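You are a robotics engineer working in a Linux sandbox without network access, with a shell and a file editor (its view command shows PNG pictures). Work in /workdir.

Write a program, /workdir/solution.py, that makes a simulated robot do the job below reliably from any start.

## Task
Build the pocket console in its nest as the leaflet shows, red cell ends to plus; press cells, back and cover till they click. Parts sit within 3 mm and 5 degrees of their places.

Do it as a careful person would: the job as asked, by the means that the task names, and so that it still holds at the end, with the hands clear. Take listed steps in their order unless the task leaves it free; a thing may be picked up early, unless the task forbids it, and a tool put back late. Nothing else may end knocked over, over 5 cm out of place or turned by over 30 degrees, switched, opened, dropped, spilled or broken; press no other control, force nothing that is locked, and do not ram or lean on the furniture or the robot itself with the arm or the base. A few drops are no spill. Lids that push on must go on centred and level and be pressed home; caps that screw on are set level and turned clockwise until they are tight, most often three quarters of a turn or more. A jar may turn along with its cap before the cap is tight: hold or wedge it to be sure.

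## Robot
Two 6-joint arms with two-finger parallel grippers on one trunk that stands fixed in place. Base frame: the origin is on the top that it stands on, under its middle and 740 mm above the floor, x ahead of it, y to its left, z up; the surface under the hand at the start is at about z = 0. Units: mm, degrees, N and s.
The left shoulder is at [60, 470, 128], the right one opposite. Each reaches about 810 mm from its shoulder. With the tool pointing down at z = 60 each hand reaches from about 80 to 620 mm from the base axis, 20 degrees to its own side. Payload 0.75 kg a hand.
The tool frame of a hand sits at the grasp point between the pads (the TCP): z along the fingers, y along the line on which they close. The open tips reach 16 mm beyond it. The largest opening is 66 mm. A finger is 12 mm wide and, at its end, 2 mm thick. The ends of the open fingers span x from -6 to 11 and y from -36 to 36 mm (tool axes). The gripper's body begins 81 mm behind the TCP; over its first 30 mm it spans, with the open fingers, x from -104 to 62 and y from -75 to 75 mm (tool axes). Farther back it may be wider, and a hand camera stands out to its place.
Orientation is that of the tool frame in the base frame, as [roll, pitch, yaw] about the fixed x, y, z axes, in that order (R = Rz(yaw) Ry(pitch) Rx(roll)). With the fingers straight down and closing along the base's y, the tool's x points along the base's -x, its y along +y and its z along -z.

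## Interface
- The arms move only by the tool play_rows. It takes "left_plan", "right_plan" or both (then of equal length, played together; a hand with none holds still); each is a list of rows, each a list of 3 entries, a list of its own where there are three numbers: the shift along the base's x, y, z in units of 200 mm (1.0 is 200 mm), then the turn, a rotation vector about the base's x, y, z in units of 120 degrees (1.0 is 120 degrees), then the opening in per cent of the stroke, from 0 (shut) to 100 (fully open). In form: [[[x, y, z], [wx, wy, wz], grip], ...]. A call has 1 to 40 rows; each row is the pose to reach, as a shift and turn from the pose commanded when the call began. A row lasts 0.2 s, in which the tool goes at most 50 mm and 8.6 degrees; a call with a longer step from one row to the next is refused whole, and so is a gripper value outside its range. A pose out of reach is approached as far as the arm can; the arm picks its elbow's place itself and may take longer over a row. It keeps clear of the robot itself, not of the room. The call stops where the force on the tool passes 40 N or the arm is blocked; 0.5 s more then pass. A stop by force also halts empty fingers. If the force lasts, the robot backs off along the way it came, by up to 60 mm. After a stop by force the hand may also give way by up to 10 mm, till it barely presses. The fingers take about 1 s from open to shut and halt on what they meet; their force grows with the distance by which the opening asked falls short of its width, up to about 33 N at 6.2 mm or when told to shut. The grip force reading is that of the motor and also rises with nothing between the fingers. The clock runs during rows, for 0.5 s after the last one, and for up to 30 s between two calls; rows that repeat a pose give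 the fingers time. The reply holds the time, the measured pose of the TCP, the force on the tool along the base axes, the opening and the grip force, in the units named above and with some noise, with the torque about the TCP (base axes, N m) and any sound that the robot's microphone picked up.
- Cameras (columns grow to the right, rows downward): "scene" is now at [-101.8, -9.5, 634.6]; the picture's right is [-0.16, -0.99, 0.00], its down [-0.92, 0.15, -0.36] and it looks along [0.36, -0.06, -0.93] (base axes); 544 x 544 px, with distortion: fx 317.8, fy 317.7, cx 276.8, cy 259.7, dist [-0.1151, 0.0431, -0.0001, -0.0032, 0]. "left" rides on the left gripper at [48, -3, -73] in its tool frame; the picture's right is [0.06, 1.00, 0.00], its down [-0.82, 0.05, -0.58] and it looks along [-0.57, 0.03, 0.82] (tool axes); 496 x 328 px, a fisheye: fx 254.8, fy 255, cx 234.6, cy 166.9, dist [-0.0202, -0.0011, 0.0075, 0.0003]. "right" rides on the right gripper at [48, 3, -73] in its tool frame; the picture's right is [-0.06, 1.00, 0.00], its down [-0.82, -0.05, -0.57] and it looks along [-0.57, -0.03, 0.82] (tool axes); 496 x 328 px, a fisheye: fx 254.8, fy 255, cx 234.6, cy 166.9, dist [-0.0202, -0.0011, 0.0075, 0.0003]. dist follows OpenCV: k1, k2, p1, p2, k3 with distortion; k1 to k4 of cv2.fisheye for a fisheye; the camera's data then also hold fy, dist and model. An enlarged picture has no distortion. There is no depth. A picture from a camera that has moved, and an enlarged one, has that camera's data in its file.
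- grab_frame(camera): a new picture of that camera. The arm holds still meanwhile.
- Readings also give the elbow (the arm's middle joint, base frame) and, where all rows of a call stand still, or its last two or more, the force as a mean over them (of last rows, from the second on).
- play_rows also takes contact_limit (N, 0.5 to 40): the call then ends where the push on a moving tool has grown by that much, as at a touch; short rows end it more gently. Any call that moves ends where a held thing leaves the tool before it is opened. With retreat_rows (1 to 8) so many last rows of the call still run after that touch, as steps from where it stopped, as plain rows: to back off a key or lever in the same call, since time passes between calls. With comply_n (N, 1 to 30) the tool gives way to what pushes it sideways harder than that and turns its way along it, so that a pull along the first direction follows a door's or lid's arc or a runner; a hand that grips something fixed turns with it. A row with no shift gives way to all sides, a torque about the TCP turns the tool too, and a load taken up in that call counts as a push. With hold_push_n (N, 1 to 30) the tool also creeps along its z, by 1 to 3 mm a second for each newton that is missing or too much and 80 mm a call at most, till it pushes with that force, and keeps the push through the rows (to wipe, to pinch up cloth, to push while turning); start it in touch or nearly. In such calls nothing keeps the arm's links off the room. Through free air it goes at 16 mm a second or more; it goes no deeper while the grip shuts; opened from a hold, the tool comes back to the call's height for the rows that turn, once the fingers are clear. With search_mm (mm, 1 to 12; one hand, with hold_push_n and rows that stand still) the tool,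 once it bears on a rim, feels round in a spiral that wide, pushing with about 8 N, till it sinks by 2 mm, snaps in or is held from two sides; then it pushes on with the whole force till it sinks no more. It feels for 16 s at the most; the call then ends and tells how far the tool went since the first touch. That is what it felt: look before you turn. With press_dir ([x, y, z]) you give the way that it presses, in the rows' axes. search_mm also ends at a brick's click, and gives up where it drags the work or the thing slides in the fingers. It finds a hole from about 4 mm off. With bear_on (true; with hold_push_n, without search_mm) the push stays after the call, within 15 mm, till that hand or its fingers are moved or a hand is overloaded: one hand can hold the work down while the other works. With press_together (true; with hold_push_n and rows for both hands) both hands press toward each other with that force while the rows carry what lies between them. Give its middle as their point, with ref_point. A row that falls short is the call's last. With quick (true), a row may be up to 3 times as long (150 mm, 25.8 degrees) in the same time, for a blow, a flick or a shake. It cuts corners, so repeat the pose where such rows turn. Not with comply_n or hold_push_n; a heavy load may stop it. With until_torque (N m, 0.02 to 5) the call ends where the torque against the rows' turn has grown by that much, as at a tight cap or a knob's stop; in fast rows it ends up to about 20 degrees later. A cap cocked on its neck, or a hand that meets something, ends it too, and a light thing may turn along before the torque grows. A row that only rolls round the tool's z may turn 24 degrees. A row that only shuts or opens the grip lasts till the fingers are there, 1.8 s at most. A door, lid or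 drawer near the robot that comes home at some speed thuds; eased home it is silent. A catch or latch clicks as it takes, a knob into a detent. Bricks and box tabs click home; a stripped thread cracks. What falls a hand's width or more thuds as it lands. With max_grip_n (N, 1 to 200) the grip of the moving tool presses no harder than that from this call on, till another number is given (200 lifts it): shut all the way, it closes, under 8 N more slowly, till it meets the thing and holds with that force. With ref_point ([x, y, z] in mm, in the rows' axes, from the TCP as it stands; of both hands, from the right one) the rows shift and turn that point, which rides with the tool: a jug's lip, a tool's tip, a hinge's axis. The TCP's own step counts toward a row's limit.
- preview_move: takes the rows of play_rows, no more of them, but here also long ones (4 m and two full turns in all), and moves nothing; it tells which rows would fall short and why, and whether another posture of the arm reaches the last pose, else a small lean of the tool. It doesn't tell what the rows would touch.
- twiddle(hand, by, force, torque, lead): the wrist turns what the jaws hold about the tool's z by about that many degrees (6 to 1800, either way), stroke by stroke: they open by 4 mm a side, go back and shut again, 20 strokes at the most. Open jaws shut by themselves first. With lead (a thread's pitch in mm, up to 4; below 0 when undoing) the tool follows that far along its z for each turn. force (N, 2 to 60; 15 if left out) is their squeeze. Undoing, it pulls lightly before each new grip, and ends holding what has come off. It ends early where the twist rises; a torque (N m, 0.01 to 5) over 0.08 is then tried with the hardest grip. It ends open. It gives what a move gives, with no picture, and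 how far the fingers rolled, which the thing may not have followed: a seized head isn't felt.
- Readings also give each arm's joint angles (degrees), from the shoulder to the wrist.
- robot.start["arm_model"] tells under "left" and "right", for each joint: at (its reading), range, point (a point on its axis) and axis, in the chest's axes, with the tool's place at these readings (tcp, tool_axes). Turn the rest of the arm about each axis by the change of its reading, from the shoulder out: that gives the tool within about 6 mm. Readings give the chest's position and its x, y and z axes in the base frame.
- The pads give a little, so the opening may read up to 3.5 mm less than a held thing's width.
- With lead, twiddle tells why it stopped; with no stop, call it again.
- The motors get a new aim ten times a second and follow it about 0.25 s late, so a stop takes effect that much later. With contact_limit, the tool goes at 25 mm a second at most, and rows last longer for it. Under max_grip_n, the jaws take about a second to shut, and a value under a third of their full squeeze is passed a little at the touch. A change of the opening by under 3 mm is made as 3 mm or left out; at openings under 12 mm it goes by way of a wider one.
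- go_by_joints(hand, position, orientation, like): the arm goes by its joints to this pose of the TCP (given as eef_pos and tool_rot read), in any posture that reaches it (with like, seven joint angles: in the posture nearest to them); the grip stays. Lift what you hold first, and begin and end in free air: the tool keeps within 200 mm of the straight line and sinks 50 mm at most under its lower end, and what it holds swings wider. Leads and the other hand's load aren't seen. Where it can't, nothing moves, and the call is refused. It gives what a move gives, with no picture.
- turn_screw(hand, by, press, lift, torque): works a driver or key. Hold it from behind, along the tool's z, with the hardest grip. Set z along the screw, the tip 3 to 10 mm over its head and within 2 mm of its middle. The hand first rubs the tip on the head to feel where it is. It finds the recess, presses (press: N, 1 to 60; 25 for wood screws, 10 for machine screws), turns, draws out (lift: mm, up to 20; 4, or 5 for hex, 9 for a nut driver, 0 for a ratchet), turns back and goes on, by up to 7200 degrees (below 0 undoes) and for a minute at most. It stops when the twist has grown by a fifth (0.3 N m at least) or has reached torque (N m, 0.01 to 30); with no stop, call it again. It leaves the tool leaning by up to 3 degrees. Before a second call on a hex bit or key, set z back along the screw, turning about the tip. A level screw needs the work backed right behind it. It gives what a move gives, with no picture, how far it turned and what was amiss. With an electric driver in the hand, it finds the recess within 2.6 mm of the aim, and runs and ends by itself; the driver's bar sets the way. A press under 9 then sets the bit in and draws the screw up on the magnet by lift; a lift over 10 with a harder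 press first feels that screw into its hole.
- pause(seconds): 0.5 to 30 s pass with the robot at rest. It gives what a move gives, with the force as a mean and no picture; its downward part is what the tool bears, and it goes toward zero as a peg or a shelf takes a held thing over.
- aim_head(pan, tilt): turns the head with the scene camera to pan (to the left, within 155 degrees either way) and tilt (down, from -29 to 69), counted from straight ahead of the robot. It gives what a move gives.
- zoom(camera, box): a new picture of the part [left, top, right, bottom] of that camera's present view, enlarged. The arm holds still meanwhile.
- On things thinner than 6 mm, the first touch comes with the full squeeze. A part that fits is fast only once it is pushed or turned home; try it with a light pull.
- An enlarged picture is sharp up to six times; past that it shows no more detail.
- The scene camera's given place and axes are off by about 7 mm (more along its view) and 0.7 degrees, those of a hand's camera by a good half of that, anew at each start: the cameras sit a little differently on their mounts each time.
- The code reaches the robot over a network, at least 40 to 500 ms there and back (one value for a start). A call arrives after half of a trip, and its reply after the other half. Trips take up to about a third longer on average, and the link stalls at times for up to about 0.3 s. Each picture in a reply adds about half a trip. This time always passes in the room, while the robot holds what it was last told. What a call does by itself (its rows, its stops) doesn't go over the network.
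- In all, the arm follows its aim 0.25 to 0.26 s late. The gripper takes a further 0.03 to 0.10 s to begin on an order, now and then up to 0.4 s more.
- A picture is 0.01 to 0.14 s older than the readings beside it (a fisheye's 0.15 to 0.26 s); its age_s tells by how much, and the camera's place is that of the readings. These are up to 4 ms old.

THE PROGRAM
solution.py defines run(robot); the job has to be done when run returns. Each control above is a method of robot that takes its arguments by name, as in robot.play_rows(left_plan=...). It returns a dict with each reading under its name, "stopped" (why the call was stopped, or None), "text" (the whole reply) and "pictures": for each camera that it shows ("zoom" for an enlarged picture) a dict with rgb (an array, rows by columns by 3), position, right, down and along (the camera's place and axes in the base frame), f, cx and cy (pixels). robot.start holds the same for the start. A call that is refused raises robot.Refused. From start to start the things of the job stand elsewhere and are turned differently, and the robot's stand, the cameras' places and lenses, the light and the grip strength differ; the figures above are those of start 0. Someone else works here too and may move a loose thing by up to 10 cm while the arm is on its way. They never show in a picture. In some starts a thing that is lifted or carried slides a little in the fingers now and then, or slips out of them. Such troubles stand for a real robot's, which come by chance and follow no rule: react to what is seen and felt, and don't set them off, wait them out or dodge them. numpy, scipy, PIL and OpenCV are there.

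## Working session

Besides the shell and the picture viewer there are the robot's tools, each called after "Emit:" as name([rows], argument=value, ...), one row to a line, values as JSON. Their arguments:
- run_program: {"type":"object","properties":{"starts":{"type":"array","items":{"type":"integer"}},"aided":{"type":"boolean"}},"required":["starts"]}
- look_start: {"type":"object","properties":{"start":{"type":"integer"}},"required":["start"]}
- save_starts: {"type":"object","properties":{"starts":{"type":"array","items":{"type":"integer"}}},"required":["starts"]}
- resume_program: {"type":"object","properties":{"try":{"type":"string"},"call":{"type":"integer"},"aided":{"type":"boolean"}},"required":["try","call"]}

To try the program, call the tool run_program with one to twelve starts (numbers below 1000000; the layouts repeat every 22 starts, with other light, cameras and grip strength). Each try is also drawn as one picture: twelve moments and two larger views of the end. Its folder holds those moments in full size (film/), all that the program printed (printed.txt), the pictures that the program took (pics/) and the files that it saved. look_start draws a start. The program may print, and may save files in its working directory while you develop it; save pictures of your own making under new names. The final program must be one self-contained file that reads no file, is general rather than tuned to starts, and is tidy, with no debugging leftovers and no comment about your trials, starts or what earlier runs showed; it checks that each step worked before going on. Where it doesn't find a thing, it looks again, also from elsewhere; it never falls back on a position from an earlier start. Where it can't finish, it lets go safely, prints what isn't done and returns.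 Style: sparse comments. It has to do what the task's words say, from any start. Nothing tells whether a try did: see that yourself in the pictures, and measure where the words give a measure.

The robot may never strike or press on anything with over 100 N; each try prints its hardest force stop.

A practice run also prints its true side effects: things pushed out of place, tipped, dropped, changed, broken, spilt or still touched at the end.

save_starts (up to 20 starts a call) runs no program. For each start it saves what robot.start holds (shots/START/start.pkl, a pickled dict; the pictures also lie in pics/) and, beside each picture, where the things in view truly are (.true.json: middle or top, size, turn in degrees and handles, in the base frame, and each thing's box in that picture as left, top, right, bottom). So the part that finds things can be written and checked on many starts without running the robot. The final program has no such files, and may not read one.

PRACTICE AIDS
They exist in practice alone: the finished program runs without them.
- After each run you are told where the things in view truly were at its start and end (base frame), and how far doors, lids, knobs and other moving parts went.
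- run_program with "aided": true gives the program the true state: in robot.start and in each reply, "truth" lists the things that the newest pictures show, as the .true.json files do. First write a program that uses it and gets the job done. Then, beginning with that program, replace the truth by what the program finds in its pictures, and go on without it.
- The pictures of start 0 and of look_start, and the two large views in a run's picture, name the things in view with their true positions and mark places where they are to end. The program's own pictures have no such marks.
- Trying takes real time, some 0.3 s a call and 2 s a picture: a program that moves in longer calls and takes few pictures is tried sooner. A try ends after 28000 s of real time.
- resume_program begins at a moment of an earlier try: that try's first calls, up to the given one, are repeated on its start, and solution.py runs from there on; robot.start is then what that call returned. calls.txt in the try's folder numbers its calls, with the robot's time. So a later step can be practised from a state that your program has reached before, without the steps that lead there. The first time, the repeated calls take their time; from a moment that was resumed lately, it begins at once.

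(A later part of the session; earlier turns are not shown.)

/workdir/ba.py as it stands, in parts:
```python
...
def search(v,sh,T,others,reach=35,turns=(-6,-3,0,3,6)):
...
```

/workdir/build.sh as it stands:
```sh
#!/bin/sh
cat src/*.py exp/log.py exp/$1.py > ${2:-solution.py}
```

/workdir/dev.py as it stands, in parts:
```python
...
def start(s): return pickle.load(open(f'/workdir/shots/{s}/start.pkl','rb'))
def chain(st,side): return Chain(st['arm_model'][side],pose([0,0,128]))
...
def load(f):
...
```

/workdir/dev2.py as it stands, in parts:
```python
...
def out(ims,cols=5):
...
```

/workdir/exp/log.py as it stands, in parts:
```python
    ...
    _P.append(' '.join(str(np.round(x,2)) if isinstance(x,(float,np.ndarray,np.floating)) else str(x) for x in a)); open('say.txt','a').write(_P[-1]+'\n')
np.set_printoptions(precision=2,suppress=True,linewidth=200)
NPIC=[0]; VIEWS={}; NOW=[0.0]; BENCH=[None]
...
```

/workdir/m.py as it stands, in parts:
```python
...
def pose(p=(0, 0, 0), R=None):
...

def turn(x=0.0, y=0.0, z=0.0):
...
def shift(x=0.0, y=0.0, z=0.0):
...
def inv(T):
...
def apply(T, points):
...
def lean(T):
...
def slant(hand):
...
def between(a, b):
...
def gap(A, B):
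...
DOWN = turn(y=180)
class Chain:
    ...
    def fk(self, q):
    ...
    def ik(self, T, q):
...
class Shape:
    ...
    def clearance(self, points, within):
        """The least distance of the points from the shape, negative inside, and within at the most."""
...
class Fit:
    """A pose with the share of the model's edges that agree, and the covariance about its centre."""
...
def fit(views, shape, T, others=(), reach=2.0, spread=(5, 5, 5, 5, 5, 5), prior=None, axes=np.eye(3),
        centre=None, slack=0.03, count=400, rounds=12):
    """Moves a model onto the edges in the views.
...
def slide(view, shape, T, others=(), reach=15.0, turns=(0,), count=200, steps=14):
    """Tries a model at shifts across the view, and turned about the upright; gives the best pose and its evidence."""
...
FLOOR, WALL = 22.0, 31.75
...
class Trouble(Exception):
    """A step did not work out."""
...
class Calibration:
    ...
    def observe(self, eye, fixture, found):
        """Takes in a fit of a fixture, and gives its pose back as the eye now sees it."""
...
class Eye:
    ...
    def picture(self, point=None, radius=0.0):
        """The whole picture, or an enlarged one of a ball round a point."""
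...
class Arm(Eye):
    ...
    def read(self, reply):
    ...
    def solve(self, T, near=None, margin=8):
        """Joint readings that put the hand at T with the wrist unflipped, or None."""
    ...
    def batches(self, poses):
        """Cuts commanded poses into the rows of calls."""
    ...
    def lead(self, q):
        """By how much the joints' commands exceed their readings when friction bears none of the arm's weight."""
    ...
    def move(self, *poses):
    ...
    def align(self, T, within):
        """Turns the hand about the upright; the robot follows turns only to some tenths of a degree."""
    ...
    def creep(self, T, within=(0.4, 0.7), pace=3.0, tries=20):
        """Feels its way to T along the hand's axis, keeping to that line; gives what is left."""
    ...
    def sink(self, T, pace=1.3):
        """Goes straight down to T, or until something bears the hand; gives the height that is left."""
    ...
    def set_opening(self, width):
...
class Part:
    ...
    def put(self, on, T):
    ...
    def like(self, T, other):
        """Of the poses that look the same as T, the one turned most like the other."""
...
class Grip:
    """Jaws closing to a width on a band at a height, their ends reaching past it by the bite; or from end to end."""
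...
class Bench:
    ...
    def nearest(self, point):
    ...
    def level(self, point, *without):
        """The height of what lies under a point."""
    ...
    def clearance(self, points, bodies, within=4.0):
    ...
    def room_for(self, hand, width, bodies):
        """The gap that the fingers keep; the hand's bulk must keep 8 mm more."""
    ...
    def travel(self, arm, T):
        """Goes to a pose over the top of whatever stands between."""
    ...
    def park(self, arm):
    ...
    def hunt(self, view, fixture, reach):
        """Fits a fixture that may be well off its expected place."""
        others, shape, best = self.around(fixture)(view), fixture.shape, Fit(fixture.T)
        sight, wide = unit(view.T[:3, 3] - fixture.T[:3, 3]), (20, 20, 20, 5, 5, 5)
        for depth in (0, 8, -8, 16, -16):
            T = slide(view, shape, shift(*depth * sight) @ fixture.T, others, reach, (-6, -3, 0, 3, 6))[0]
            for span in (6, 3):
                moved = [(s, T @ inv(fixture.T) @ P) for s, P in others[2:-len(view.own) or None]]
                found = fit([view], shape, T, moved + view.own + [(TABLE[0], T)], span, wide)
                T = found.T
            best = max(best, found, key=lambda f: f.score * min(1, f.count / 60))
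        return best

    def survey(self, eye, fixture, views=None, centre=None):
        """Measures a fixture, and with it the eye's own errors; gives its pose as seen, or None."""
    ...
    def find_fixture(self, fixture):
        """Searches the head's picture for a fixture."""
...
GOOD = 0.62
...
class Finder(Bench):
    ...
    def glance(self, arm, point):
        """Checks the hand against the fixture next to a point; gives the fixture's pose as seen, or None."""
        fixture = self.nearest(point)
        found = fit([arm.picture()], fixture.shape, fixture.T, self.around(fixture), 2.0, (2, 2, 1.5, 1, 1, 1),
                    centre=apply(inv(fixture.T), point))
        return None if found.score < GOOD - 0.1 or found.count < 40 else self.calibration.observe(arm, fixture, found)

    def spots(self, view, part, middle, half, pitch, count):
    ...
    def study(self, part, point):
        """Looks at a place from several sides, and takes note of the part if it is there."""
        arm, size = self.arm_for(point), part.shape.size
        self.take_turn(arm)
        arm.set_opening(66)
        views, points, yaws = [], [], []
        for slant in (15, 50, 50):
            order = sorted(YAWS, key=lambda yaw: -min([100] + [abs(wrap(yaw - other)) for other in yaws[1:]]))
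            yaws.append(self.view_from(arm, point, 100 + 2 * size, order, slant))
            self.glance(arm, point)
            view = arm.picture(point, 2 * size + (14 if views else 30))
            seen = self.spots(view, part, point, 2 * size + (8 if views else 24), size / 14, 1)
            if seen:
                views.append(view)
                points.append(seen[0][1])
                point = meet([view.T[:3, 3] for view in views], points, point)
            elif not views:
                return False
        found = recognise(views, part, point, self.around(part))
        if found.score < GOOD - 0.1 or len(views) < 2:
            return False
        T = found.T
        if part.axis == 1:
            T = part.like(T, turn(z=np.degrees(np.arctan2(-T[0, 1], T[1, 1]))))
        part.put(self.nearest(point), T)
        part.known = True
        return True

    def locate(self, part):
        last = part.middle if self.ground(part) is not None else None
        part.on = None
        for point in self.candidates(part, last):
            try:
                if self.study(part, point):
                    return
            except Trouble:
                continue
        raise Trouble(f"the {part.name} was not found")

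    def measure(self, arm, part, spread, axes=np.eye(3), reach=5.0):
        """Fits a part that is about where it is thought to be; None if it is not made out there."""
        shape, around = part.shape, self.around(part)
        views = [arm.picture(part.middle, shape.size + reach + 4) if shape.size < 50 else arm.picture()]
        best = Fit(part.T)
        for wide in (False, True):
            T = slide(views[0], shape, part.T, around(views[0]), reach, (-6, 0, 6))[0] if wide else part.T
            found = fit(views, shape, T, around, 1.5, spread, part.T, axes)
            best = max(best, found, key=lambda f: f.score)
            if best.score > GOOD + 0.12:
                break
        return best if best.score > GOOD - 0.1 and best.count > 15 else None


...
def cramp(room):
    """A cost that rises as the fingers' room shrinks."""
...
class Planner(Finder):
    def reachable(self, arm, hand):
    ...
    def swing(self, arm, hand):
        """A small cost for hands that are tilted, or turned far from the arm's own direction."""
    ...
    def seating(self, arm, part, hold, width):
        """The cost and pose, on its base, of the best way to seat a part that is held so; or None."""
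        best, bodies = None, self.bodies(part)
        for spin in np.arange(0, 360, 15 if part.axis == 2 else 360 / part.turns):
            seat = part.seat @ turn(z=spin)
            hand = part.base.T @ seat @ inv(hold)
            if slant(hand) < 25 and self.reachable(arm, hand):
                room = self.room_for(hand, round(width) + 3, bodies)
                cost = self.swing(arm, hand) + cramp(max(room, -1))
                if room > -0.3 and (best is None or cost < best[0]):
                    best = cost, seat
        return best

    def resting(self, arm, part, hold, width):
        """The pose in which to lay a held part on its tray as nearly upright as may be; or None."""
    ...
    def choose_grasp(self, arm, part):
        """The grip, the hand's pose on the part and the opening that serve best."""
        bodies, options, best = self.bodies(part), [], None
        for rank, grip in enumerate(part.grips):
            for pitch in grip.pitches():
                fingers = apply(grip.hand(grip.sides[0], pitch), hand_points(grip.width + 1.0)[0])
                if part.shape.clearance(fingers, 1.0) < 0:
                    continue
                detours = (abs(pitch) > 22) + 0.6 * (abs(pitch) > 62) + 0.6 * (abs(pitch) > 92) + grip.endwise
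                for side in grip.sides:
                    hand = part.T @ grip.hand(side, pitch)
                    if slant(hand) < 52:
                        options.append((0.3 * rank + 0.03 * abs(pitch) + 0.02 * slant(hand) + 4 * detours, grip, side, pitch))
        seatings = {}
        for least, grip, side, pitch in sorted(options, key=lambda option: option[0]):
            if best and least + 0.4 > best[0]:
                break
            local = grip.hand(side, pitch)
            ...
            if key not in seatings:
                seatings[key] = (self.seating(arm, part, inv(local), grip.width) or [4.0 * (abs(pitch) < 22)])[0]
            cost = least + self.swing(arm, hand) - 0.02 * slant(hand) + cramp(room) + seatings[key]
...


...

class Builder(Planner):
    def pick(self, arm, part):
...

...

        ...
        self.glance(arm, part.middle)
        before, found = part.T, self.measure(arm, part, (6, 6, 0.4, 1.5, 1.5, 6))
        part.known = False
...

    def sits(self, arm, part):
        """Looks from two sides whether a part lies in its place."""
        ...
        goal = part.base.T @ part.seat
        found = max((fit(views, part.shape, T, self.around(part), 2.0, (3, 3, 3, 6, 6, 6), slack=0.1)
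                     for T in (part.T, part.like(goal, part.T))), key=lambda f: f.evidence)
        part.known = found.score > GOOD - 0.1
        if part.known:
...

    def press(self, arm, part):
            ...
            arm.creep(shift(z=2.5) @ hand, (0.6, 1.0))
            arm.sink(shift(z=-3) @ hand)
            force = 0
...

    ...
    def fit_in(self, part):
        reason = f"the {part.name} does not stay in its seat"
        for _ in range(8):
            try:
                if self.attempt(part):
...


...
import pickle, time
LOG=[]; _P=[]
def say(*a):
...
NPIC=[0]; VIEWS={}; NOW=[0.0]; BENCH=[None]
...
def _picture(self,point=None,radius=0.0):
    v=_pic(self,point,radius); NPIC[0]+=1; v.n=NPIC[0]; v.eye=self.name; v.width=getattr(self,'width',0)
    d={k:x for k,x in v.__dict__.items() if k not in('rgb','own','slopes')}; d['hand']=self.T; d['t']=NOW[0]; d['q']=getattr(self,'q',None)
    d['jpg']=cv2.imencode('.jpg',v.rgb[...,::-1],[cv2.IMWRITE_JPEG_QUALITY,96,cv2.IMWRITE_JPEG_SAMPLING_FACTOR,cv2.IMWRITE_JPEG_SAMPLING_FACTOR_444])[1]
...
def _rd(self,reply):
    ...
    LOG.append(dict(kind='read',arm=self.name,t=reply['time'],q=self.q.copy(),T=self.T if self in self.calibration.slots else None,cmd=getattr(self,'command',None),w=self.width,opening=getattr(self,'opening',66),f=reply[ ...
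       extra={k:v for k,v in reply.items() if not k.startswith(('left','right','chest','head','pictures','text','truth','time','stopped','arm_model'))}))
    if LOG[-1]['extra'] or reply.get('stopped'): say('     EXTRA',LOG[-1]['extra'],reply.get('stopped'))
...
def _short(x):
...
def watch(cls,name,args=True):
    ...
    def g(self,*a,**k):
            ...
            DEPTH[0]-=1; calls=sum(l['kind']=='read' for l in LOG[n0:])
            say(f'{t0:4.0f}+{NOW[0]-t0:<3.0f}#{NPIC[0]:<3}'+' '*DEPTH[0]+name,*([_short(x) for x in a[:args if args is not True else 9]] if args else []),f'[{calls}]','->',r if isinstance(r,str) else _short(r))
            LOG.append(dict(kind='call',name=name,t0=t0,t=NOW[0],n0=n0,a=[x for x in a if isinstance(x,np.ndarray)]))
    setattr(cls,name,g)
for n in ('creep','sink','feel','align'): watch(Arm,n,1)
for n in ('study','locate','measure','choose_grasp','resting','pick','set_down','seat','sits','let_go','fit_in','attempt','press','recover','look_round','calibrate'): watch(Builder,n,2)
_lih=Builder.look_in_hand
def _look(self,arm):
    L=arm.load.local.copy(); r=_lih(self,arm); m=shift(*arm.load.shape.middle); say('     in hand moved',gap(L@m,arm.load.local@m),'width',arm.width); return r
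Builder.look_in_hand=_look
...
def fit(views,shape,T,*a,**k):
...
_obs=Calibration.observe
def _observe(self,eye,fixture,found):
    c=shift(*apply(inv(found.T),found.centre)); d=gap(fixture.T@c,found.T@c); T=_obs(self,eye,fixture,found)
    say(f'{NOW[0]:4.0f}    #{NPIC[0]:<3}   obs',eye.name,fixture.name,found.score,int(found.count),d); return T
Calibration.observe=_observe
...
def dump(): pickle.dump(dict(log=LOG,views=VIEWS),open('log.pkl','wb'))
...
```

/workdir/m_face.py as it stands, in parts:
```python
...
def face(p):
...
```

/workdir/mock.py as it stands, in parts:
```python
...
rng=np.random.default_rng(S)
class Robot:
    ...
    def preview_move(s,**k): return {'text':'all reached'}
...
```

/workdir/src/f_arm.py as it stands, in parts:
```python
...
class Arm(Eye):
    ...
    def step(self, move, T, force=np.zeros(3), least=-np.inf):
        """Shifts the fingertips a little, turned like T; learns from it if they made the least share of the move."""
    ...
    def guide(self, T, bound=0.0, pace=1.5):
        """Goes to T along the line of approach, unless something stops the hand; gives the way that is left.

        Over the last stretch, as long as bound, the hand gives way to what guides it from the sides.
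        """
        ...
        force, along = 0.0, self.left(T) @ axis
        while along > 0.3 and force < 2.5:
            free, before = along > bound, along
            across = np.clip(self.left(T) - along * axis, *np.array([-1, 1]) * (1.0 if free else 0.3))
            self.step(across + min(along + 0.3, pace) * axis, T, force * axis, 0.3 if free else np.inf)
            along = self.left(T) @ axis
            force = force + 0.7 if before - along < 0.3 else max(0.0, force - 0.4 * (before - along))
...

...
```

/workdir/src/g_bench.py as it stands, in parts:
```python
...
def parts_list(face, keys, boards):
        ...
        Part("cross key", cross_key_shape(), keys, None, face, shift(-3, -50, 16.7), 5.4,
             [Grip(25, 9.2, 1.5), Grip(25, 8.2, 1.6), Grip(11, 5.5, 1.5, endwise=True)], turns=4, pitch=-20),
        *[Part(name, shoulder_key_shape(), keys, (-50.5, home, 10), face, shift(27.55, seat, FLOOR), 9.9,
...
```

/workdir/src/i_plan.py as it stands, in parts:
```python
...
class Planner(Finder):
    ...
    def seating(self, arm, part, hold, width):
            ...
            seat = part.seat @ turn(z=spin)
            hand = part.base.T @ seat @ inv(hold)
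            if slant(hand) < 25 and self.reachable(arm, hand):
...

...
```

```bash
cd /workdir && python - <<'E'
def rep(a,b):
    global s
    assert s.count(a)==1,(s.count(a),a); s=s.replace(a,b)
p='src/h_parts.py'; s=open(p).read()
rep('''"""Checks the hand against the fixture next to a point; gives the fixture's pose as seen, or None."""''','''"""Checks the hand against the fixture next to a point; tells whether that was made out."""''')
rep('''        return None if found.score < GOOD - 0.1 or found.count < 40 else self.calibration.observe(arm, fixture, found)
''','''        seen = found.score > GOOD - 0.1 and found.count > 40
        if seen:
            self.calibration.observe(arm, fixture, found)
        return seen
''')
rep('''        if found.score < GOOD - 0.1 or len(views) < 2:
            return False
        T = found.T
''','''        T = found.T
        sunk = self.clearance(apply(T, part.points), [(self.face.shape, self.face.T)]) < -1.5
        if found.score < GOOD - 0.1 or len(views) < 2 or sunk:
            return False
''')
rep('''        part.put(self.nearest(point), T)
''','''        part.put(self.nearest(point), self.settled(part, T))
''')
rep('''    def locate(self, part):''','''    def settled(self, part, T):
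        """The pose set right on the ground, if it is nearly so."""
        middle = apply(T, part.shape.middle)
        flat = shift(*middle) @ pose(R=between(T[:3, 2], [0, 0, 1.0])) @ shift(*-middle) @ T
        height = flat[2, 3] - self.level(middle, part)
        return shift(z=-height) @ flat if lean(T) < 3.5 and abs(height) < 0.8 else T

    def locate(self, part):''')
a=s.index("    def measure(self"); b=s.index("YAWS = ")
s=s[:a]+'''    def close_up(self, arm, part):
        return arm.picture(part.middle, part.shape.size + 9) if part.shape.size < 50 else arm.picture()

    def measure(self, view, part, spread, prior=None, axes=np.eye(3)):
        """The pose of a part that is about where it is thought to be; None if it is not made out there."""
        shape, around, best = part.shape, self.around(part), Fit(part.T)
        for wide in (False, True):
            T = slide(view, shape, part.T, around(view), 5.0, (-6, 0, 6))[0] if wide else part.T
            found = fit([view], shape, T, around, 1.5, spread, part.T if prior is None else prior, axes)
            best = max(best, found, key=lambda f: f.score)
            if best.score > GOOD + 0.12:
                break
        return part.like(best.T, part.T) if best.score > GOOD - 0.1 and best.count > 15 else None


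'''+s[b:]
open(p,'w').write(s)

p='src/i_plan.py'; s=open(p).read()
rep('''        best, bodies = None, self.bodies(part)
''','''        best, bodies = None, self.bodies(part)
        if part.pitch and abs(np.degrees(np.arcsin(hold[0, 2])) - part.pitch) > 7:
            return None
''')
rep('''            if slant(hand) < 25 and self.reachable(arm, hand):
                room = self.room_for(hand, round(width) + 3, bodies)
                cost = self.swing(arm, hand) + cramp(max(room, -1))
                if room > -0.3 and (best is None or cost < best[0]):
''','''            if slant(hand) < 27 and self.reachable(arm, hand):
                tight, wide = (self.room_for(hand, round(width) + spare, bodies) for spare in (3, 7))
                cost = self.swing(arm, hand) + cramp(max(tight, -1)) + 0.3 * cramp(max(wide, -0.5))
                if tight > -0.3 and (best is None or cost < best[0]):
''')
rep('''                detours = (abs(pitch) > 22) + 0.6''','''                amiss = abs(pitch - part.pitch)
                detours = (amiss > (5 if part.pitch else 22)) + 0.6''')
rep("0.3 * rank + 0.03 * abs(pitch) + 0.02 * slant(hand) + 4 * detours","0.3 * rank + 0.03 * amiss + 0.02 * slant(hand) + 4 * detours")
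rep("[4.0 * (abs(pitch) < 22)]","[4.0 * (least < 4)]")
open(p,'w').write(s)

p='src/j_job.py'; s=open(p).read()
a=s.index("        before, found = part.T, self.measure("); b=s.index("    def sits(self")
s=s[:a]+'''        found = self.measure(self.close_up(arm, part), part, (6, 6, 0.25, 1, 1, 6))
        part.known = False
        if found is None:
            raise Trouble(f"the {part.name} is not where it was")
        part.put(part.on, found)
        arm.opening = min(66, opening)
        arm.move(hand(13))
        arm.align(hand(0), 1.0)
        arm.creep(hand(6), (0.6, 1.5), 5.0)
        if arm.guide(hand(0), pace=2.0) > 1.0:
            raise Trouble(f"the fingers did not get round the {part.name}")
        arm.squeeze = part.squeeze
        arm.set_opening(0)
        if not -4 < arm.width - grip.width < 2:
            arm.set_opening(opening)
            raise Trouble(f"the {part.name} was not gripped")
        part.put(arm, part.T)
        part.local[1, 3] -= apply(part.local, grip.centre)[1]
        arm.load, arm.span, arm.hold = part, grip.width, part.local
        self.look_in_hand(arm)
        arm.guide(shift(z=5) @ arm.T, 5, 2.5)
        arm.move(shift(z=17) @ arm.T)

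    def look_in_hand(self, arm):
        """Measures the load; it is taken to sit as deep in the fingers as before, unless it has clearly slid."""
        part, axes = arm.load, arm.T[:3, :3]
        if arm.width < arm.span - 4.5:
            raise Trouble(f"the {part.name} has slipped out")
        view, centre = self.close_up(arm, part), shift(*part.shape.middle)
        free = self.measure(view, part, (3, 0.6, 3, 3, 12, 6), None, axes)
        if free is None:
            return False
        part.put(arm, free)
        slid = gap(arm.hold @ centre, part.local @ centre)
        if abs(slid[2]) > 1.3 or abs(slid[4]) > 7:
            arm.hold = part.local
        firm = self.measure(view, part, (3, 0.4, 0.2, 2, 2, 6), arm.T @ arm.hold, axes)
        part.put(arm, free if firm is None else firm)
        return True

    def let_go(self, arm, on):
        part, arm.load = arm.load, None
        part.put(on, part.T)
        bodies, span = self.bodies(part), round(arm.span)
        spare = next((spare for spare in (12, 9, 7, 5) if self.room_for(arm.T, span + spare, bodies) > 0.3), 3)
        arm.set_opening(span + spare)
        arm.creep(arm.T @ shift(z=-7), (1.0, 2.5), 2.0, 8)
        arm.move(arm.T @ shift(z=-18))

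    def set_down(self, arm):
        part = arm.load
        rest = self.resting(arm, part, part.local, arm.span)
        if rest is None:
            raise Trouble(f"there is no place to lay the {part.name} down")
        hand = rest @ inv(part.local)
        self.travel(arm, shift(z=16) @ hand)
        self.glance(arm, rest[:3, 3])
        arm.move(shift(z=7) @ hand)
        arm.guide(hand, 1.0, 2.0)
        self.let_go(arm, part.tray)

    def sight_base(self, arm, part):
        base = part.base
        seen = self.glance(arm, apply(base.T, part.seat[:3, 3]))
        if isinstance(base, Part):
            found = self.measure(self.close_up(arm, base), base, (1.5, 1.5, 0.3, 0.5, 0.5, 1))
            seen = found is not None
            if seen:
                base.put(base.on, found)
        if not seen:
            raise Trouble(f"the {base.name} is not made out")

    def seat(self, arm, seat):
        """Lowers the held part into its seat and lets go of it."""
        part = arm.load

        def hand(up):
            return shift(z=up) @ part.base.T @ seat @ inv(part.local)

        blind, rim = part.shape.size > 60, part.entry
        for side in (-65, 65) if blind else (0,):
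            self.travel(arm, shift(side) @ hand(rim + 14))
            self.sight_base(arm, part)
        self.look_in_hand(arm)
        self.travel(arm, hand(rim + 7))
        for peck in range(7):
            aside = turn(z=137 * peck) @ [0.5 * (peck > 1), 0, 0, 1]
            arm.align(hand(0), min(1.0, 20 / part.shape.size))
            arm.creep(hand(rim + 3), (0.7, 1.0))
            if not blind:
                self.sight_base(arm, part)
            if not self.look_in_hand(arm):
                raise Trouble(f"the {part.name} is not made out in the hand")
            arm.align(hand(0), min(1.5, 30 / part.shape.size))
            arm.creep(shift(*aside[:3]) @ hand(rim + 2), (0.25, 0.8))
            left = arm.guide(shift(*aside[:3]) @ hand(0), rim - 0.3)
            if left < np.clip(rim - 2, 1.2, 2.5) or part.presses and peck > 1:
                return self.let_go(arm, part.base)
            if abs(left - rim) < 2:
                arm.hold = shift(z=0.7 * (left - rim)) @ arm.hold
            arm.guide(hand(max(left, rim) + 2.5), max(left, rim) + 2.5, 2.0)
        raise Trouble(f"the {part.name} does not go into its seat")

'''+s[b:]
rep('''        found = max((fit(views, part.shape, T, self.around(part), 2.0, (3, 3, 3, 6, 6, 6), slack=0.1)
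                     for T in (part.T, part.like(goal, part.T))), key=lambda f: f.evidence)
''','''        found = max((fit(views, part.shape, T, self.around(part), 2.0, (3, 3, 3, 6, 6, 0.1 if part.pitch else 6), slack=0.1)
                     for T in (part.T, part.like(goal, part.T))), key=lambda f: f.evidence)
''')
rep("arm.sink(shift(z=-3) @ hand)","arm.guide(shift(z=-3) @ hand, 5)")
rep("for _ in range(8):\n            try:","for _ in range(TRIES):\n            try:")
rep("class Builder(Planner):","TRIES = 8\n\n\nclass Builder(Planner):")
open(p,'w').write(s)

p='exp/log.py'; s=open(p).read()
rep("for n in ('creep','sink','feel','align'): watch(Arm,n,1)","for n in ('creep','guide','align'): watch(Arm,n,1)")
rep("'study','locate','measure',","'study','locate',")
rep("d=gap(fixture.T@c,found.T@c); T=_obs(self,eye,fixture,found)","d=gap(fixture.T@c,found.T@c); _obs(self,eye,fixture,found)")
rep("int(found.count),d); return T","int(found.count),d,eye.trim)")
rep("if k not in('rgb','own','slopes')}","if k not in('rgb','own','slopes')}")
rep("""say('     in hand moved',gap(L@m,arm.load.local@m),'width',arm.width); return r""","""say('     in hand',f'#{NPIC[0]}',r,[round(l['score'],2) for l in LOG[n0:] if l['kind']=='fit'],gap(L@m,arm.load.local@m),'at',(arm.load.local@m)[:3,3],'hold z',(arm.hold@m)[2,3],'w',arm.width); return r""")
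rep("L=arm.load.local.copy(); r=_lih","L=arm.load.local.copy(); n0=len(LOG); r=_lih")
rep("not k.startswith(('left',","not k.startswith(('stops','left',")
rep("""            say(f'{t0:4.0f}+""","""            if name=='fit_in': say('     WALL',round(time.time()-T00),'cpu',round(time.process_time())); dump()
            say(f'{t0:4.0f}+""")
rep("LOG=[]; _P=[]","LOG=[]; _P=[]; T00=time.time()")
rep("""r if isinstance(r,str) else _short(r))
""","""r if isinstance(r,str) else _short(r),*([self.left(a[0]),gap(self.T,a[0])[3:].round(1)] if isinstance(self,Arm) else []))
""")
open(p,'w').write(s)
E
python - <<'E'
import numpy as np
exec(open('/workdir/dev2.py').read())
g=Grip(25,9.2,1.5); h=inv(g.hand(0,-20)); print(np.degrees(np.arcsin(h[0,2])))
E
cat > exp/e1.py <<'E'
import os,re
def _start_no(robot):
    m=re.search(r'start(\d+)|mockrun/(\d+)',os.getcwd())
    if m: return int(m.group(1) or m.group(2))
    for k in range(22):
        try: s=pickle.load(open(f'/workdir/shots/{k}/start.pkl','rb'))
        except Exception: continue
        if np.allclose(s['pictures']['scene']['position'],robot.start['pictures']['scene']['position']): return k
TRIES=3
def some(robot,names):
    b=Builder(robot); b.busy=b.right
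    for f in (b.face,b.keys,b.boards): b.find_fixture(f)
    for p in b.parts:
        if any(n in p.name for n in names):
            try: b.fit_in(p)
            except Trouble as t: say('GAVE UP',p.name,t); print('gave up',p.name,t)
    b.park(b.left); b.park(b.right)
def mapping(robot):
    b=Builder(robot); a=b.right; b.park(a); rng=np.random.default_rng(1); out=[]
    while len(out)<700:
        r,az,z=rng.uniform(90,200),np.radians(rng.uniform(35,105)),rng.choice([rng.uniform(3,30),rng.uniform(30,160)],p=[.7,.3])
        T=shift(60+r*np.cos(az),-470+r*np.sin(az),z)@turn(z=rng.uniform(0,360))@turn(y=rng.uniform(0,50))@turn(z=rng.uniform(0,360))@DOWN
        q=a.solve(T,margin=1)
        if q is None: continue
        d=gap(a.command,a.chain.fk(q)); t=robot.preview_move(right_plan=[[(d[:3]/200).tolist(),(d[3:]/120).tolist(),30]])['text']
        o=dict(q=q,T=T,text=t)
        if len(out)%5==0:
            plan=next(a.batches([a.chain.fk(q)]))[0]; o['steps']=robot.preview_move(**plan)['text']
        out.append(o)
    pickle.dump(out,open('map.pkl','wb'))
def _run(robot):
    k=_start_no(robot); say('start',k,os.getcwd()); MODES[k](robot)
MODES={17:mapping,5:lambda r:some(r,['board','cell','back','cover']),8:lambda r:some(r,['cross','shoulder','pad'])}
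E
./build.sh e1 m.py && (OMP_NUM_THREADS=1 timeout 560 python mock.py 8 m.py > mock8.txt 2>&1 & OMP_NUM_THREADS=1 timeout 560 python mock.py 5 m.py > mock5.txt 2>&1; wait; tail -5 mock8.txt mock5.txt; grep -v "obs\|align" mockrun/8/say.txt | cut -c1-170 | head -60)
```

```text
-20.000000000000007
start 8 /workdir/mockrun/8
   0+9  #9     look_round [4] -> None
   9+18 #17     calibrate right [6] -> None
   9+33 #23    study cross key [ 121.29 -274.12   10.04] [9] -> True
   0+42 #23   locate cross key [13] -> None
  42+0  #23    choose_grasp right cross key [0] -> (grip25/9.2 <-0.0 -0.5 7.8 l160> 33)
  50+2  #25    creep <119.9 -273.4 17.3 l157> [2] -> None [-0.06 -0.21 -0.98] [-0.6 -0.5  0.3]
  52+6  #25    guide <122.1 -272.8 11.8 l157> [5] -> -0.78 [-0.18  0.4   0.78] [-0.3 -0.4  0. ]
     in hand #26 True [np.float64(0.9), np.float64(0.9)] [-0.14 -0.01 -0.07  0.2  -0.33  0.1 ] at [ 0.9  -0.04  1.11] hold z 1.17 w 24.65
  59+3  #26    guide <122.4 -273.3 15.9 l158> [3] -> -0.04 [-0.19 -0.2  -0.04] [ 1.5  0.3 -0.2]
  42+22 #26   pick right cross key [14] -> None
     in hand #27 True [np.float64(0.89), np.float64(0.9)] [-0.   -0.01  0.01 -0.09  0.01 -0.  ] at [ 0.89 -0.05  1.12] hold z 1.17 w 24.65
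  64+0  #27    resting right cross key [0] -> <102.8 -198.4 3.9 l0>
  71+6  #28    guide <102.8 -197.9 10.7 l161> [5] -> -0.38 [0.06 0.57 0.38] [-0.6  0.1  0.4]
  78+3  #28     creep <102.5 -200.9 16.9 l160> [3] -> None [ 0.33 -0.7   2.04] [ 1.1 -0.4  0.1]
  76+6  #28    let_go right key tray [5] -> None
  64+19 #28   set_down right [12] -> None
   0+83 #28  attempt cross key [39] -> None
  83+16 #34    study cross key [ 102.74 -199.01    8.94] [4] -> True
  83+16 #34   locate cross key [4] -> None
  99+0  #34    choose_grasp right cross key [0] -> (grip25/9.2 <0.0 0.5 7.8 l160> 33)
 104+2  #36    creep <102.5 -200.9 17.3 l160> [2] -> None [-0.31  0.34 -0.66] [-0.7  0.6 -0.3]
 106+6  #36    guide <102.5 -198.8 11.7 l160> [5] -> -0.28 [ 0.21 -0.14  0.28] [-0.7  0.5  0.3]
     in hand #37 True [np.float64(0.89), np.float64(0.88)] [-0.   -0.01  0.03  0.01  0.1   0.1 ] at [1.14 0.02 1.59] hold z 1.56 w 24.64
 113+4  #37    guide <102.2 -198.8 16.2 l159> [4] -> -0.12 [ 0.43 -0.22 -0.12] [ 1.8 -0.3 -0.3]
  99+20 #37   pick right cross key [15] -> None
     in hand #38 True [np.float64(0.89), np.float64(0.89)] [-0.   -0.   -0.01 -0.05 -0.04  0.11] at [1.14 0.02 1.58] hold z 1.56 w 24.64
     in hand #40 True [np.float64(0.89), np.float64(0.89)] [-0.01  0.    0.01 -0.   -0.05 -0.06] at [1.13 0.02 1.6 ] hold z 1.56 w 24.64
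 124+4  #40    creep <167.6 -79.6 32.5 l159> [4] -> None [ 0.06  0.38 -0.51] [-0.3  0.3  0.6]
     in hand #42 True [np.float64(0.89), np.float64(0.89)] [ 0.   -0.   -0.   -0.01  0.05 -0.25] at [1.13 0.02 1.6 ] hold z 1.56 w 24.64
 128+1  #42    creep <167.6 -79.6 31.5 l159> [1] -> None [ 0.06  0.2  -0.35] [-0.4  0.4  0.3]
 129+12 #42    guide <167.6 -79.6 24.1 l159> [11] -> 0.45 [ 3.87  0.39 -0.45] [ 0.6 -0.3  0.1]
 143+3  #42     creep <163.5 -81.9 31.3 l160> [3] -> None [-0.09  0.02  1.34] [ 0.9 -0.3 -0.1]
 141+6  #42    let_go right face [5] -> None
 118+29 #42   seat right <-3.0 -50.0 16.7 l0> [23] -> None
 148+5  #46   sits right cross key [2] -> False
     SITS cross key False [-4.07  0.31  1.98  0.18 -0.01 -0.08] [np.float64(0.89), np.float64(0.19)]
  83+70 #46  attempt cross key [44] -> False
 153+5  #50   sits right cross key [2] -> False
     SITS cross key False [-4.06  0.25  2.05  0.18  0.04 -0.08] [np.float64(0.89), np.float64(0.19)]
 157+0  #50    choose_grasp right cross key [0] -> (grip25/9.2 <0.0 0.5 7.8 l160> 29)
 160+4  #52    creep <163.5 -81.6 32.3 l160> [4] -> None [ 0.03  0.28 -1.36] [ 0.  0. -0.]
 165+7  #52    guide <163.5 -79.5 26.7 l160> [6] -> -0.05 [ 0.54 -0.09  0.05] [-0.3  0.2 -0. ]
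     in hand #53 True [np.float64(0.89), np.float64(0.9)] [-0.06 -0.03 -0.03  0.24 -0.06  0.26] at [ 1.11 -0.01  1.98] hold z 2.01 w 24.62
 173+3  #53    guide <162.7 -79.7 31.6 l160> [3] -> -0.51 [ 0.87 -0.93 -0.51] [ 1.3 -0.6 -0.2]
 157+20 #53   pick right cross key [17] -> None
     in hand #54 True [np.float64(0.9), np.float64(0.89)] [ 0.01  0.01 -0.01 -0.23  0.04 -0.18] at [1.12 0.   1.97] hold z 2.01 w 24.62
     in hand #56 True [np.float64(0.89), np.float64(0.89)] [-0.01 -0.    0.01  0.   -0.06  0.03] at [1.11 0.   1.98] hold z 2.01 w 24.62
 182+2  #56    creep <167.6 -79.9 32.9 l160> [2] -> None [-0.09  0.13  0.01] [0.1 0.4 0.4]
     in hand #58 True [np.float64(0.89), np.float64(0.89)] [ 0.   -0.01  0.    0.02  0.04 -0.15] at [ 1.11 -0.01  1.98] hold z 2.01 w 24.62
 184+1  #58    creep <167.6 -79.9 31.9 l160> [1] -> None [ 0.04  0.08 -0.42] [0.2 0.5 0.2]
 185+11 #58    guide <167.6 -79.9 24.5 l160> [10] -> 0.20 [-0.07 -0.74 -0.2 ] [ 0.1  0.4 -0.3]
 198+2  #58     creep <167.6 -81.2 31.4 l160> [2] -> None [ 0.21 -0.55  2.36] [ 1.4 -0.4  0. ]
 196+5  #58    let_go right face [4] -> None
 178+24 #58   seat right <-3.0 -50.0 16.7 l0> [19] -> None
 201+5  #62   sits right cross key [2] -> True
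     SITS cross key True [ 0.01  0.29 -0.32  0.19 -0.   -0.  ] [np.float64(0.89), np.float64(0.89)]
 153+54 #62  attempt cross key [40] -> True
     WALL 35 cpu 35
   0+206#62 fit_in cross key [123] -> Nonetail: option used in invalid context -- 5
```

```bash
cd /workdir && python - <<'E'
def rep(a,b):
    global s
    assert s.count(a)==1,(s.count(a),a); s=s.replace(a,b)
p='src/f_arm.py'; s=open(p).read()
rep('''        while along > 0.3 and force < 2.5:
            free, before = along > bound, along
            across = np.clip(self.left(T) - along * axis, *np.array([-1, 1]) * (1.0 if free else 0.3))
            self.step(across + min(along + 0.3, pace) * axis, T, force * axis, 0.3 if free else np.inf)
''','''        while along > 0.4 and force < 2.5:
            across, before = np.clip(self.left(T) - along * axis, -1, 1), along
            self.step(across + min(along + 0.1, pace) * axis, T, force * axis, 0.3 if along > bound else np.inf)
''')
rep("Over the last stretch, as long as bound, the hand gives way to what guides it from the sides.","Over the last stretch, as long as bound, it does not fight what leads it from the sides.")
open(p,'w').write(s)
p='src/i_plan.py'; s=open(p).read()
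rep("hand = part.base.T @ seat @ inv(hold)","hand = shift(z=0.6) @ part.base.T @ seat @ inv(hold)")
open(p,'w').write(s)
p='src/g_bench.py'; s=open(p).read()
rep("[Grip(25, 9.2, 1.5), Grip(25, 8.2, 1.6),","[Grip(25, 9.4, 1.5), Grip(25, 8.2, 1.6),")
open(p,'w').write(s)
E
sed -i 's/np.set_printoptions(precision=2,suppress=True,linewidth=200)/np.set_printoptions(precision=2,suppress=True,linewidth=200,legacy="1.25")/' exp/log.py
tail -n 3 mock8.txt; tail -n 3 mock5.txt; grep -E "guide|SITS|!!|GAVE|push|fit_in" mockrun/5/say.txt | sed 's/np.float64//g; s/  */ /g'| cut -c1-140 | head -50; cat tc1.py | head -30
```

```text
sim 486 real 61
cross key [ 0.  0.  0.  0.  0. -0.]; left shoulder key [-0.7 -1.6  1.1 -0.  -0.  -0.1]; right shoulder key [0. 0. 0. 0. 0. 0.]; oval pad [0. 0. 0. 0. 0. 0.]; round pad [0. 0. 0. 0. 0. 0.];   mock: t=840 overlap -1.8 at [171. -27.  58.] far cell []
sim 850 real 117
board [-0.8  1.1 -0.1 -0.  -0.   0. ]; near cell [ 3.6 -0.6  5.2  0.   0.   0.2]; back [ 0.   2.8  1.5 -0.   0.  -0.3]; cover [0. 0. 0. 0. 0. 0.];  35+4 #15 guide <154.4 198.5 13.1 l180> [4] -> 0.15 [-0.31 0.04 -0.15] [-0.6 -0.1 0.5]
 41+3 #16 guide <154.8 198.5 18.2 l179> [3] -> -0.08 [ 0.17 1.15 -0.08] [-0.8 -0.4 -0.1]
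 58+7 #21 guide <165.9 -30.8 31.2 l179> [6] -> -0.66 [ 0.75 -0.78 0.66] [0.4 0.2 0. ]
 SITS board True [-0.76 1.01 -0.48 0.06 -0.02 -0.02] [(0.93), (0.93)]
 0+76 #25 fit_in board [43] -> None
 82+6 #27 guide <96.3 152.8 12.5 l180> [5] -> -0.44 [-0.01 0.11 0.44] [-0. -0. -0.2]
 88+3 #28 guide <96.3 152.8 16.9 l180> [3] -> -0.77 [ 0.21 2.16 -0.77] [-0.7 -0.2 0.2]
 106+9 #35 guide <178.1 -29.9 36.5 l180> [8] -> 0.15 [ 0.37 -0.27 -0.15] [ 0.4 -0.2 -0.3]
 SITS far cell True [-0.05 0.11 0.01 -0.08 0. 0.03] [(0.95), (0.96)]
 131+9 #39 guide <178.1 -29.9 41.0 l180> [8] -> 3.62 [ 1.03 -1.03 -3.62] [0.1 0.2 0.5]
 push 4 [-0.01 1.1 -0.08 0.79 0.11 0.21] z 44.5 f [0 0 0] False
 push 4 [ -0.58 2.92 -12.78 0.79 0.32 0.06] z 31.72 f [0 0 0] False
 push 4 [-0.64 2.94 -5.12 1.29 0.23 0.18] z 26.6 f [0 0 0] False
 push 4 [-0.98 2.25 -1.38 0.89 0.42 0.19] z 25.22 f [0 0 0] False
 push 4 [-0.65 3.1 -0.21 1.4 0.32 -0.12] z 25.01 f [0 0 0] True
 push -20 [ 2.3 -7.59 1.04 -2.88 -0.65 -0.16] z 26.05 f [0 0 0] True
 SITS far cell False [-1.08 -0.84 -0.52 -0.22 0. 0.02] [(0.3), (0.33)]
 197+5 #58 guide <185.1 -29.6 41.9 l180> [5] -> -0.66 [0.32 0.18 0.66] [-0.1 0. -0.4]
 204+3 #59 guide <184.8 -30.0 45.9 l180> [3] -> 0.09 [ 0.05 -0.03 0.09] [ 0.6 -0.3 0.2]
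 224+14 #66 guide <181.0 -29.1 35.8 l180> [13] -> 0.39 [-0.74 0.81 -0.39] [-0.1 0.4 -0.2]
 SITS far cell True [-0.03 -0.29 0.39 -0.5 0. 0.22] [(0.96), (0.92)]
 256+8 #70 guide <180.9 -28.9 41.2 l179> [7] -> 2.83 [ 0.36 1.91 -2.83] [-0.8 0.4 -0.1]
 push 4 [-0.9 -2.78 -0.16 -0.99 0.24 -0.01] z 43.91 f [0 0 0] False
 push 4 [ -0.81 -3.03 -12.38 -1.18 0.26 -0.18] z 31.53 f [0 0 0] False
 push 4 [-1.66 -2.55 -0.37 -1.09 0.52 0.2 ] z 31.16 f [0 0 0] False
 push 4 [-1.32 -2.09 -0.08 -0.5 0.3 0.31] z 31.08 f [0 0 0] False
 push 4 [-0.51 -2.19 -0.26 -1.18 0.17 -0.59] z 30.81 f [0 0 0] True
 push -20 [ 1.6 5.81 -4.19 2.08 -0.49 0.29] z 26.63 f [0 0 0] True
 SITS far cell False [-1.51 -0.59 2.91 -6.37 0. -1.09] [(0.33), (0.34)]
 SITS far cell False [ 3.65 -0.47 4.4 -0. 0. -0.68] [(0.84), (0.2)]
 303+5 #86 guide <184.3 -28.8 41.3 l180> [5] -> -0.06 [0.19 0.06 0.06] [-0.5 -0. -0.2]
 310+9 #87 guide <184.2 -28.9 46.0 l179> [8] -> -0.21 [-0.16 -0.18 -0.21] [ 0.6 -0.2 0.2]
 335+13 #94 guide <181.1 -28.6 36.4 l179> [12] -> 0.22 [-0.08 0.39 -0.22] [-0.5 0. 0.4]
 SITS far cell True [-0.08 -0.08 0.23 -0.28 0. 0.31] [(0.91), (0.91)]
 368+8 #98 guide <181.1 -28.6 41.1 l180> [7] -> 3.43 [ 0.82 0.46 -3.43] [-0.8 0. -0.1]
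 push 4 [-0.54 -1.93 -0. -1.28 0.36 -0.39] z 44.52 f [0 0 0] False
 push 4 [ -0.2 -2.61 -12.15 -1. 0.23 0.34] z 32.37 f [0 0 0] False
 push 4 [-0.16 -2.98 -1.01 -0.7 0.03 0.01] z 31.35 f [0 0 0] False
 push 4 [-0.6 -2.01 -0.12 -0.79 0.14 -0.09] z 31.23 f [0 0 0] False
 push 4 [-1.13 -2.73 -5.13 -0.89 0.33 0.03] z 26.1 f [0 0 0] True
 push -20 [ 1.95 5.62 0.88 1.77 -0.76 0.17] z 26.98 f [0 0 0] True
 SITS far cell False [-1.25 -0.52 -2.62 -5.37 0. -4.2 ] [(0.37), (0.36)]
 76+314#102fit_in far cell [209] -> !! the far cell does not stay in its seat
GAVE UP far cell the far cell does not stay in its seat
 402+4 #104 guide <66.4 153.5 12.5 l180> [4] -> 0.09 [-0.05 -0.75 -0.09] [-0.2 -0.1 0.1]
 408+3 #105 guide <66.5 154.0 17.4 l180> [3] -> -0.26 [ 0.3 0.02 -0.26] [-1.1 -0. -0.1]
 422+10 #112 guide <155.5 -28.0 37.0 l180> [9] -> 0.26 [-0.19 -0.99 -0.26] [ 0.9 0. -0.2]
 SITS near cell True [-0.15 -0.15 -0.2 0.21 0. -0.06] [(0.98), (0.98)]
 452+9 #116 guide <155.4 -28.7 40.8 l180> [8] -> 3.48 [ 1.7 -0.26 -3.48] [ 0.6 -0.3 0. ]
 push 4 [-0.3 2.72 -1.01 1.2 0.03 -0.1 ] z 43.28 f [0 0 0] False
np.set_printoptions(precision=2,suppress=True,linewidth=200)
r.solid=False
cal=Calibration(); res=[]
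for name,P in (('right',(170,-30,26)),('right',(140,-265,14)),('right',(100,-330,14)),('left',(170,-30,34)),('left',(150,200,14))):
    arm=Arm(r,name,cal); arm.regain(); R=[]
    for k in range(12):
        T=shift(*P)@shift(*rng.uniform(-20,20,2))@turn(z=rng.uniform(-70,70))@DOWN
        arm.move(shift(30,30,60)@T,shift(z=25)@T); e0=gap(arm.T,shift(z=25)@T)
        arm.move(shift(z=9)@T); e1=gap(arm.T,shift(z=9)@T); n0=r.t; tr=[]
        rd=arm.read
        def read(x): rd(x); tr.append(gap(T,arm.T))
        arm.read=read
        l=arm.creep(shift(z=4)@T,(.3,.7)); n1=len(tr); h=arm.sink(T); arm.read=rd; tr=np.array(tr)
        lat=np.linalg.norm(tr[:,:2],axis=1)
        R.append([np.linalg.norm(e1[:2]),abs(e1[2]),n1,np.linalg.norm(l[:2]),tr[:n1,2].min() if n1 else 4,len(tr)-n1,lat[n1],lat[n1:].max(),h,np.linalg.norm(tr[-1,3:5])])
        if k==0 and len(sys.argv)>4: print(tr)
    R=np.array(R); print(name,P,'\n mean',R.mean(0),'\n max ',R.max(0),'\n min ',R.min(0))
print('e1 lat, e1 z, n creep, lat, lowest, n sink, first lat, max lat, h, tilt')
```

```bash
cd /workdir && python - <<'E'
s=open('tc1.py').read()
s=s.replace("l=arm.creep(shift(z=4)@T,(.3,.7)); n1=len(tr); h=arm.sink(T);","arm.creep(shift(z=7.4)@T,(.25,.8)); l=arm.left(shift(z=7.4)@T); n1=len(tr); h=arm.guide(T,5.1);").replace("shift(z=9)","shift(z=12)").replace("lat[n1],lat[n1:].max()","lat[n1:][np.argmax(tr[n1:,2]<5.4)],lat[n1:].max()")
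open('tc1.py','w').write(s)
E
OMP_NUM_THREADS=1 python mock.py 8 m.py tc1.py
```

```text
right (170, -30, 26) 
 mean [ 0.66  0.63  6.08  0.25  7.24  7.58  0.44  0.78 -0.18  0.57] 
 max  [ 1.36  1.35 14.    0.6   8.09 10.    1.14  1.14  0.39  0.92] 
 min  [ 0.19  0.07  2.    0.07  5.18  5.    0.12  0.56 -1.66  0.14]
right (140, -265, 14) 
 mean [0.67 0.28 4.92 0.19 7.23 8.67 0.4  0.81 0.36 0.36] 
 max  [ 1.46  0.77  9.    0.24  7.99 11.    0.64  1.24  2.29  0.67] 
 min  [ 0.08  0.01  2.    0.11  6.07  7.    0.17  0.6  -0.4   0.14]
right (100, -330, 14) 
 mean [0.73 0.51 5.17 0.16 7.41 7.33 0.41 0.64 0.36 0.43] 
 max  [ 1.59  1.16 14.    0.52  8.14  9.    0.86  0.93  3.2   0.64] 
 min  [ 0.13  0.07  2.    0.05  5.77  6.    0.08  0.46 -0.13  0.14]
left (170, -30, 34) 
 mean [ 0.9   0.8   6.5   0.17  6.86  6.67  0.47  0.84 -0.46  0.38] 
 max  [ 1.45  2.   14.    0.23  8.17 10.    1.14  1.31  0.26  0.54] 
 min  [ 0.36  0.14  3.    0.04  5.96  5.    0.16  0.55 -1.85  0.2 ]
left (150, 200, 14) 
 mean [0.76 0.56 5.25 0.15 7.01 8.08 0.36 0.76 0.12 0.39] 
 max  [ 1.31  1.62 14.    0.23  7.99 17.    0.74  1.29  0.46  0.57] 
 min  [ 0.19  0.03  2.    0.03  5.97  5.    0.15  0.42 -0.52  0.14]
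e1 lat, e1 z, n creep, lat, lowest, n sink, first lat, max lat, h, tilt
```

```bash
cd /workdir && python - <<'E'
s=open('tc1.py').read()
s=s.replace("tr.append(gap(T,arm.T))","tr.append(np.r_[gap(T,arm.T),(arm.chain.ik(arm.command,arm.q)-arm.q-arm.lead(arm.q))[[0,1,2,4]]])").replace("if k==0 and len(sys.argv)>4: print(tr)","if (h>1.5 or h<-1.5) and len(sys.argv)>4: print(tr[n1-1:]); print(r.A[name].band[[0,1,2,4]],r.A[name].bias[[0,1,2,4]],arm.play.band.mean(0)[[0,1,2,4]],(arm.play.middle.mean(0)-arm.lead(arm.q))[[0,1,2,4]])")
open('tc1.py','w').write(s)
E
OMP_NUM_THREADS=1 python mock.py 8 m.py tc1.py v | grep -v "mean\|max\|min" | head -60
```

```text
[[-0.16 -0.06  7.96  0.22 -0.21  0.09 -0.2   0.93 -0.22  0.16]
 [ 0.22 -0.17  6.96  0.14 -0.14  0.09 -0.07  1.16 -0.58  0.2 ]
 [ 0.32 -0.55  4.77 -0.14 -0.14  0.09  0.08  1.07 -0.68  0.12]
 [ 0.22  0.39  3.57  0.   -0.14  0.09  0.18  1.1  -0.64  0.19]
 [-0.08  0.13  1.96  0.14 -0.14  0.09  0.06  0.35  0.16  0.26]
 [ 0.45  0.77  1.65  0.29 -0.28 -0.01  0.01  1.25 -0.68  0.38]
 [ 0.27 -0.45 -1.15  0.22 -0.35 -0.11  0.06  0.47  0.01  0.42]
 [ 0.49 -0.33 -1.66  0.29 -0.42 -0.01 -0.09  0.93 -0.37  0.44]]
[0.25 0.96 0.5  0.24] [ 0.01 -0.03  0.04  0.04] [0.27 1.02 0.58 0.19] [-0.03  0.09 -0.26  0.27]
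right (170, -30, 26) 
[[-0.06 -0.18  7.26  0.09 -0.18  0.02 -0.13  0.9  -0.1  -0.06]
 [-0.4  -0.78  5.68 -0.31 -0.04 -0.08 -0.15  0.93 -0.26 -0.36]
 [-0.33 -0.54  3.69 -0.49  0.09  0.12 -0.18  0.81 -0.29 -0.42]
 [-0.24  0.58  2.69 -0.4   0.13  0.32 -0.24  0.88 -0.31 -0.39]
 [ 0.15  0.41  2.59 -0.31  0.18  0.22 -0.13  0.18  0.33 -0.26]
 [ 0.04 -0.04  2.3  -0.45  0.22  0.32  0.07  0.07  0.42 -0.38]
 [-0.05  0.51  2.29 -0.31  0.18  0.22  0.01  0.18  0.42 -0.35]
 [-0.07  0.54  2.19 -0.22  0.22  0.12 -0.07  0.08  0.47 -0.23]
 [-0.07  0.64  2.29 -0.22  0.22  0.12  0.17  0.53  0.08 -0.29]]
[0.25 0.96 0.5  0.24] [ 0.01 -0.03  0.04  0.04] [0.25 1.02 0.5  0.23] [-0.08 -0.15  0.   -0.21]
right (140, -265, 14) 
[[-0.21 -0.48  6.48  0.4   0.11  0.35  0.18  0.93 -0.08  0.11]
 [-0.01  0.86  5.18  0.5   0.11  0.25  0.12  1.04  0.12 -0.09]
 [-0.03  0.35  3.99  0.09  0.2   0.25  0.03  1.03 -0.26 -0.13]
 [-0.03  0.25  3.79  0.09  0.2   0.25  0.06  0.3   0.35 -0.01]
 [-0.13 -0.05  3.59  0.09  0.2   0.25  0.06  0.34  0.35 -0.05]
 [-0.36  0.17  3.49  0.19  0.31  0.35  0.12  0.41  0.43 -0.13]
 [ 0.01 -0.13  3.2   0.19  0.41  0.25  0.23  0.33  0.42 -0.07]
 [-0.19 -0.12  3.2   0.19  0.41  0.15  0.47  0.55  0.03  0.12]]
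[0.25 0.96 0.5  0.24] [ 0.01 -0.03  0.04  0.04] [0.23 1.06 0.5  0.27] [ 0.19 -0.    0.03  0.1 ]
right (100, -330, 14) 
[[-0.15  0.13  7.46  0.14 -0.33  0.06 -0.26  0.44  0.47 -0.39]
 [-0.16  0.3   6.26  0.05 -0.31  0.06 -0.19  0.51  0.67 -0.57]
 [ 0.17  0.4   4.85  0.03 -0.41  0.06 -0.18  0.64  0.77 -0.75]
 [ 0.06  0.37  2.75 -0.07 -0.39  0.16 -0.03  0.71  0.62 -0.59]
 [ 0.39  0.56  0.64 -0.09 -0.49  0.16 -0.06  0.75  0.61 -0.58]
 [ 0.29  0.46 -1.06 -0.09 -0.49  0.26  0.    0.69  0.64 -0.56]
 [-0.04  0.66 -1.85 -0.07 -0.39  0.26 -0.15  0.61  0.47 -0.34]]
[0.29 0.84 0.45 0.27] [-0.01 -0.04  0.01 -0.06] [0.25 1.03 0.51 0.27] [-0.12 -0.15  0.28 -0.46]
[[-0.19 -0.13  7.27 -0.21  0.07  0.18 -0.16  0.65 -0.12  0.26]
 [ 0.01 -0.03  6.77 -0.21  0.07  0.18 -0.14  0.52  0.37 -0.1 ]
 [-0.19 -0.13  5.67 -0.21  0.07  0.18 -0.05  0.52  0.59 -0.31]
 [-0.09 -0.03  5.47 -0.21  0.07  0.18 -0.13  0.6   0.73 -0.54]
 [-0.19  0.27  5.27 -0.21  0.07  0.18 -0.09  0.62  0.71 -0.54]
 [ 0.21  1.11  3.77 -0.07  0.07  0.18 -0.06  0.56  0.69 -0.6 ]
 [-0.24  0.36  1.57 -0.21  0.21  0.28  0.25  0.7   0.74 -0.67]
 [-0.56  0.08 -0.72 -0.14  0.28  0.38  0.14  0.64  0.76 -0.72]
 [-0.68  0.34 -1.71  0.07  0.35  0.38  0.28  0.56  0.25 -0.35]]
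[0.29 0.84 0.45 0.27] [-0.01 -0.04  0.01 -0.06] [0.33 1.04 0.47 0.26] [ 0.08  0.08  0.11 -0.22]
left (170, -30, 34) 
left (150, 200, 14) 
```

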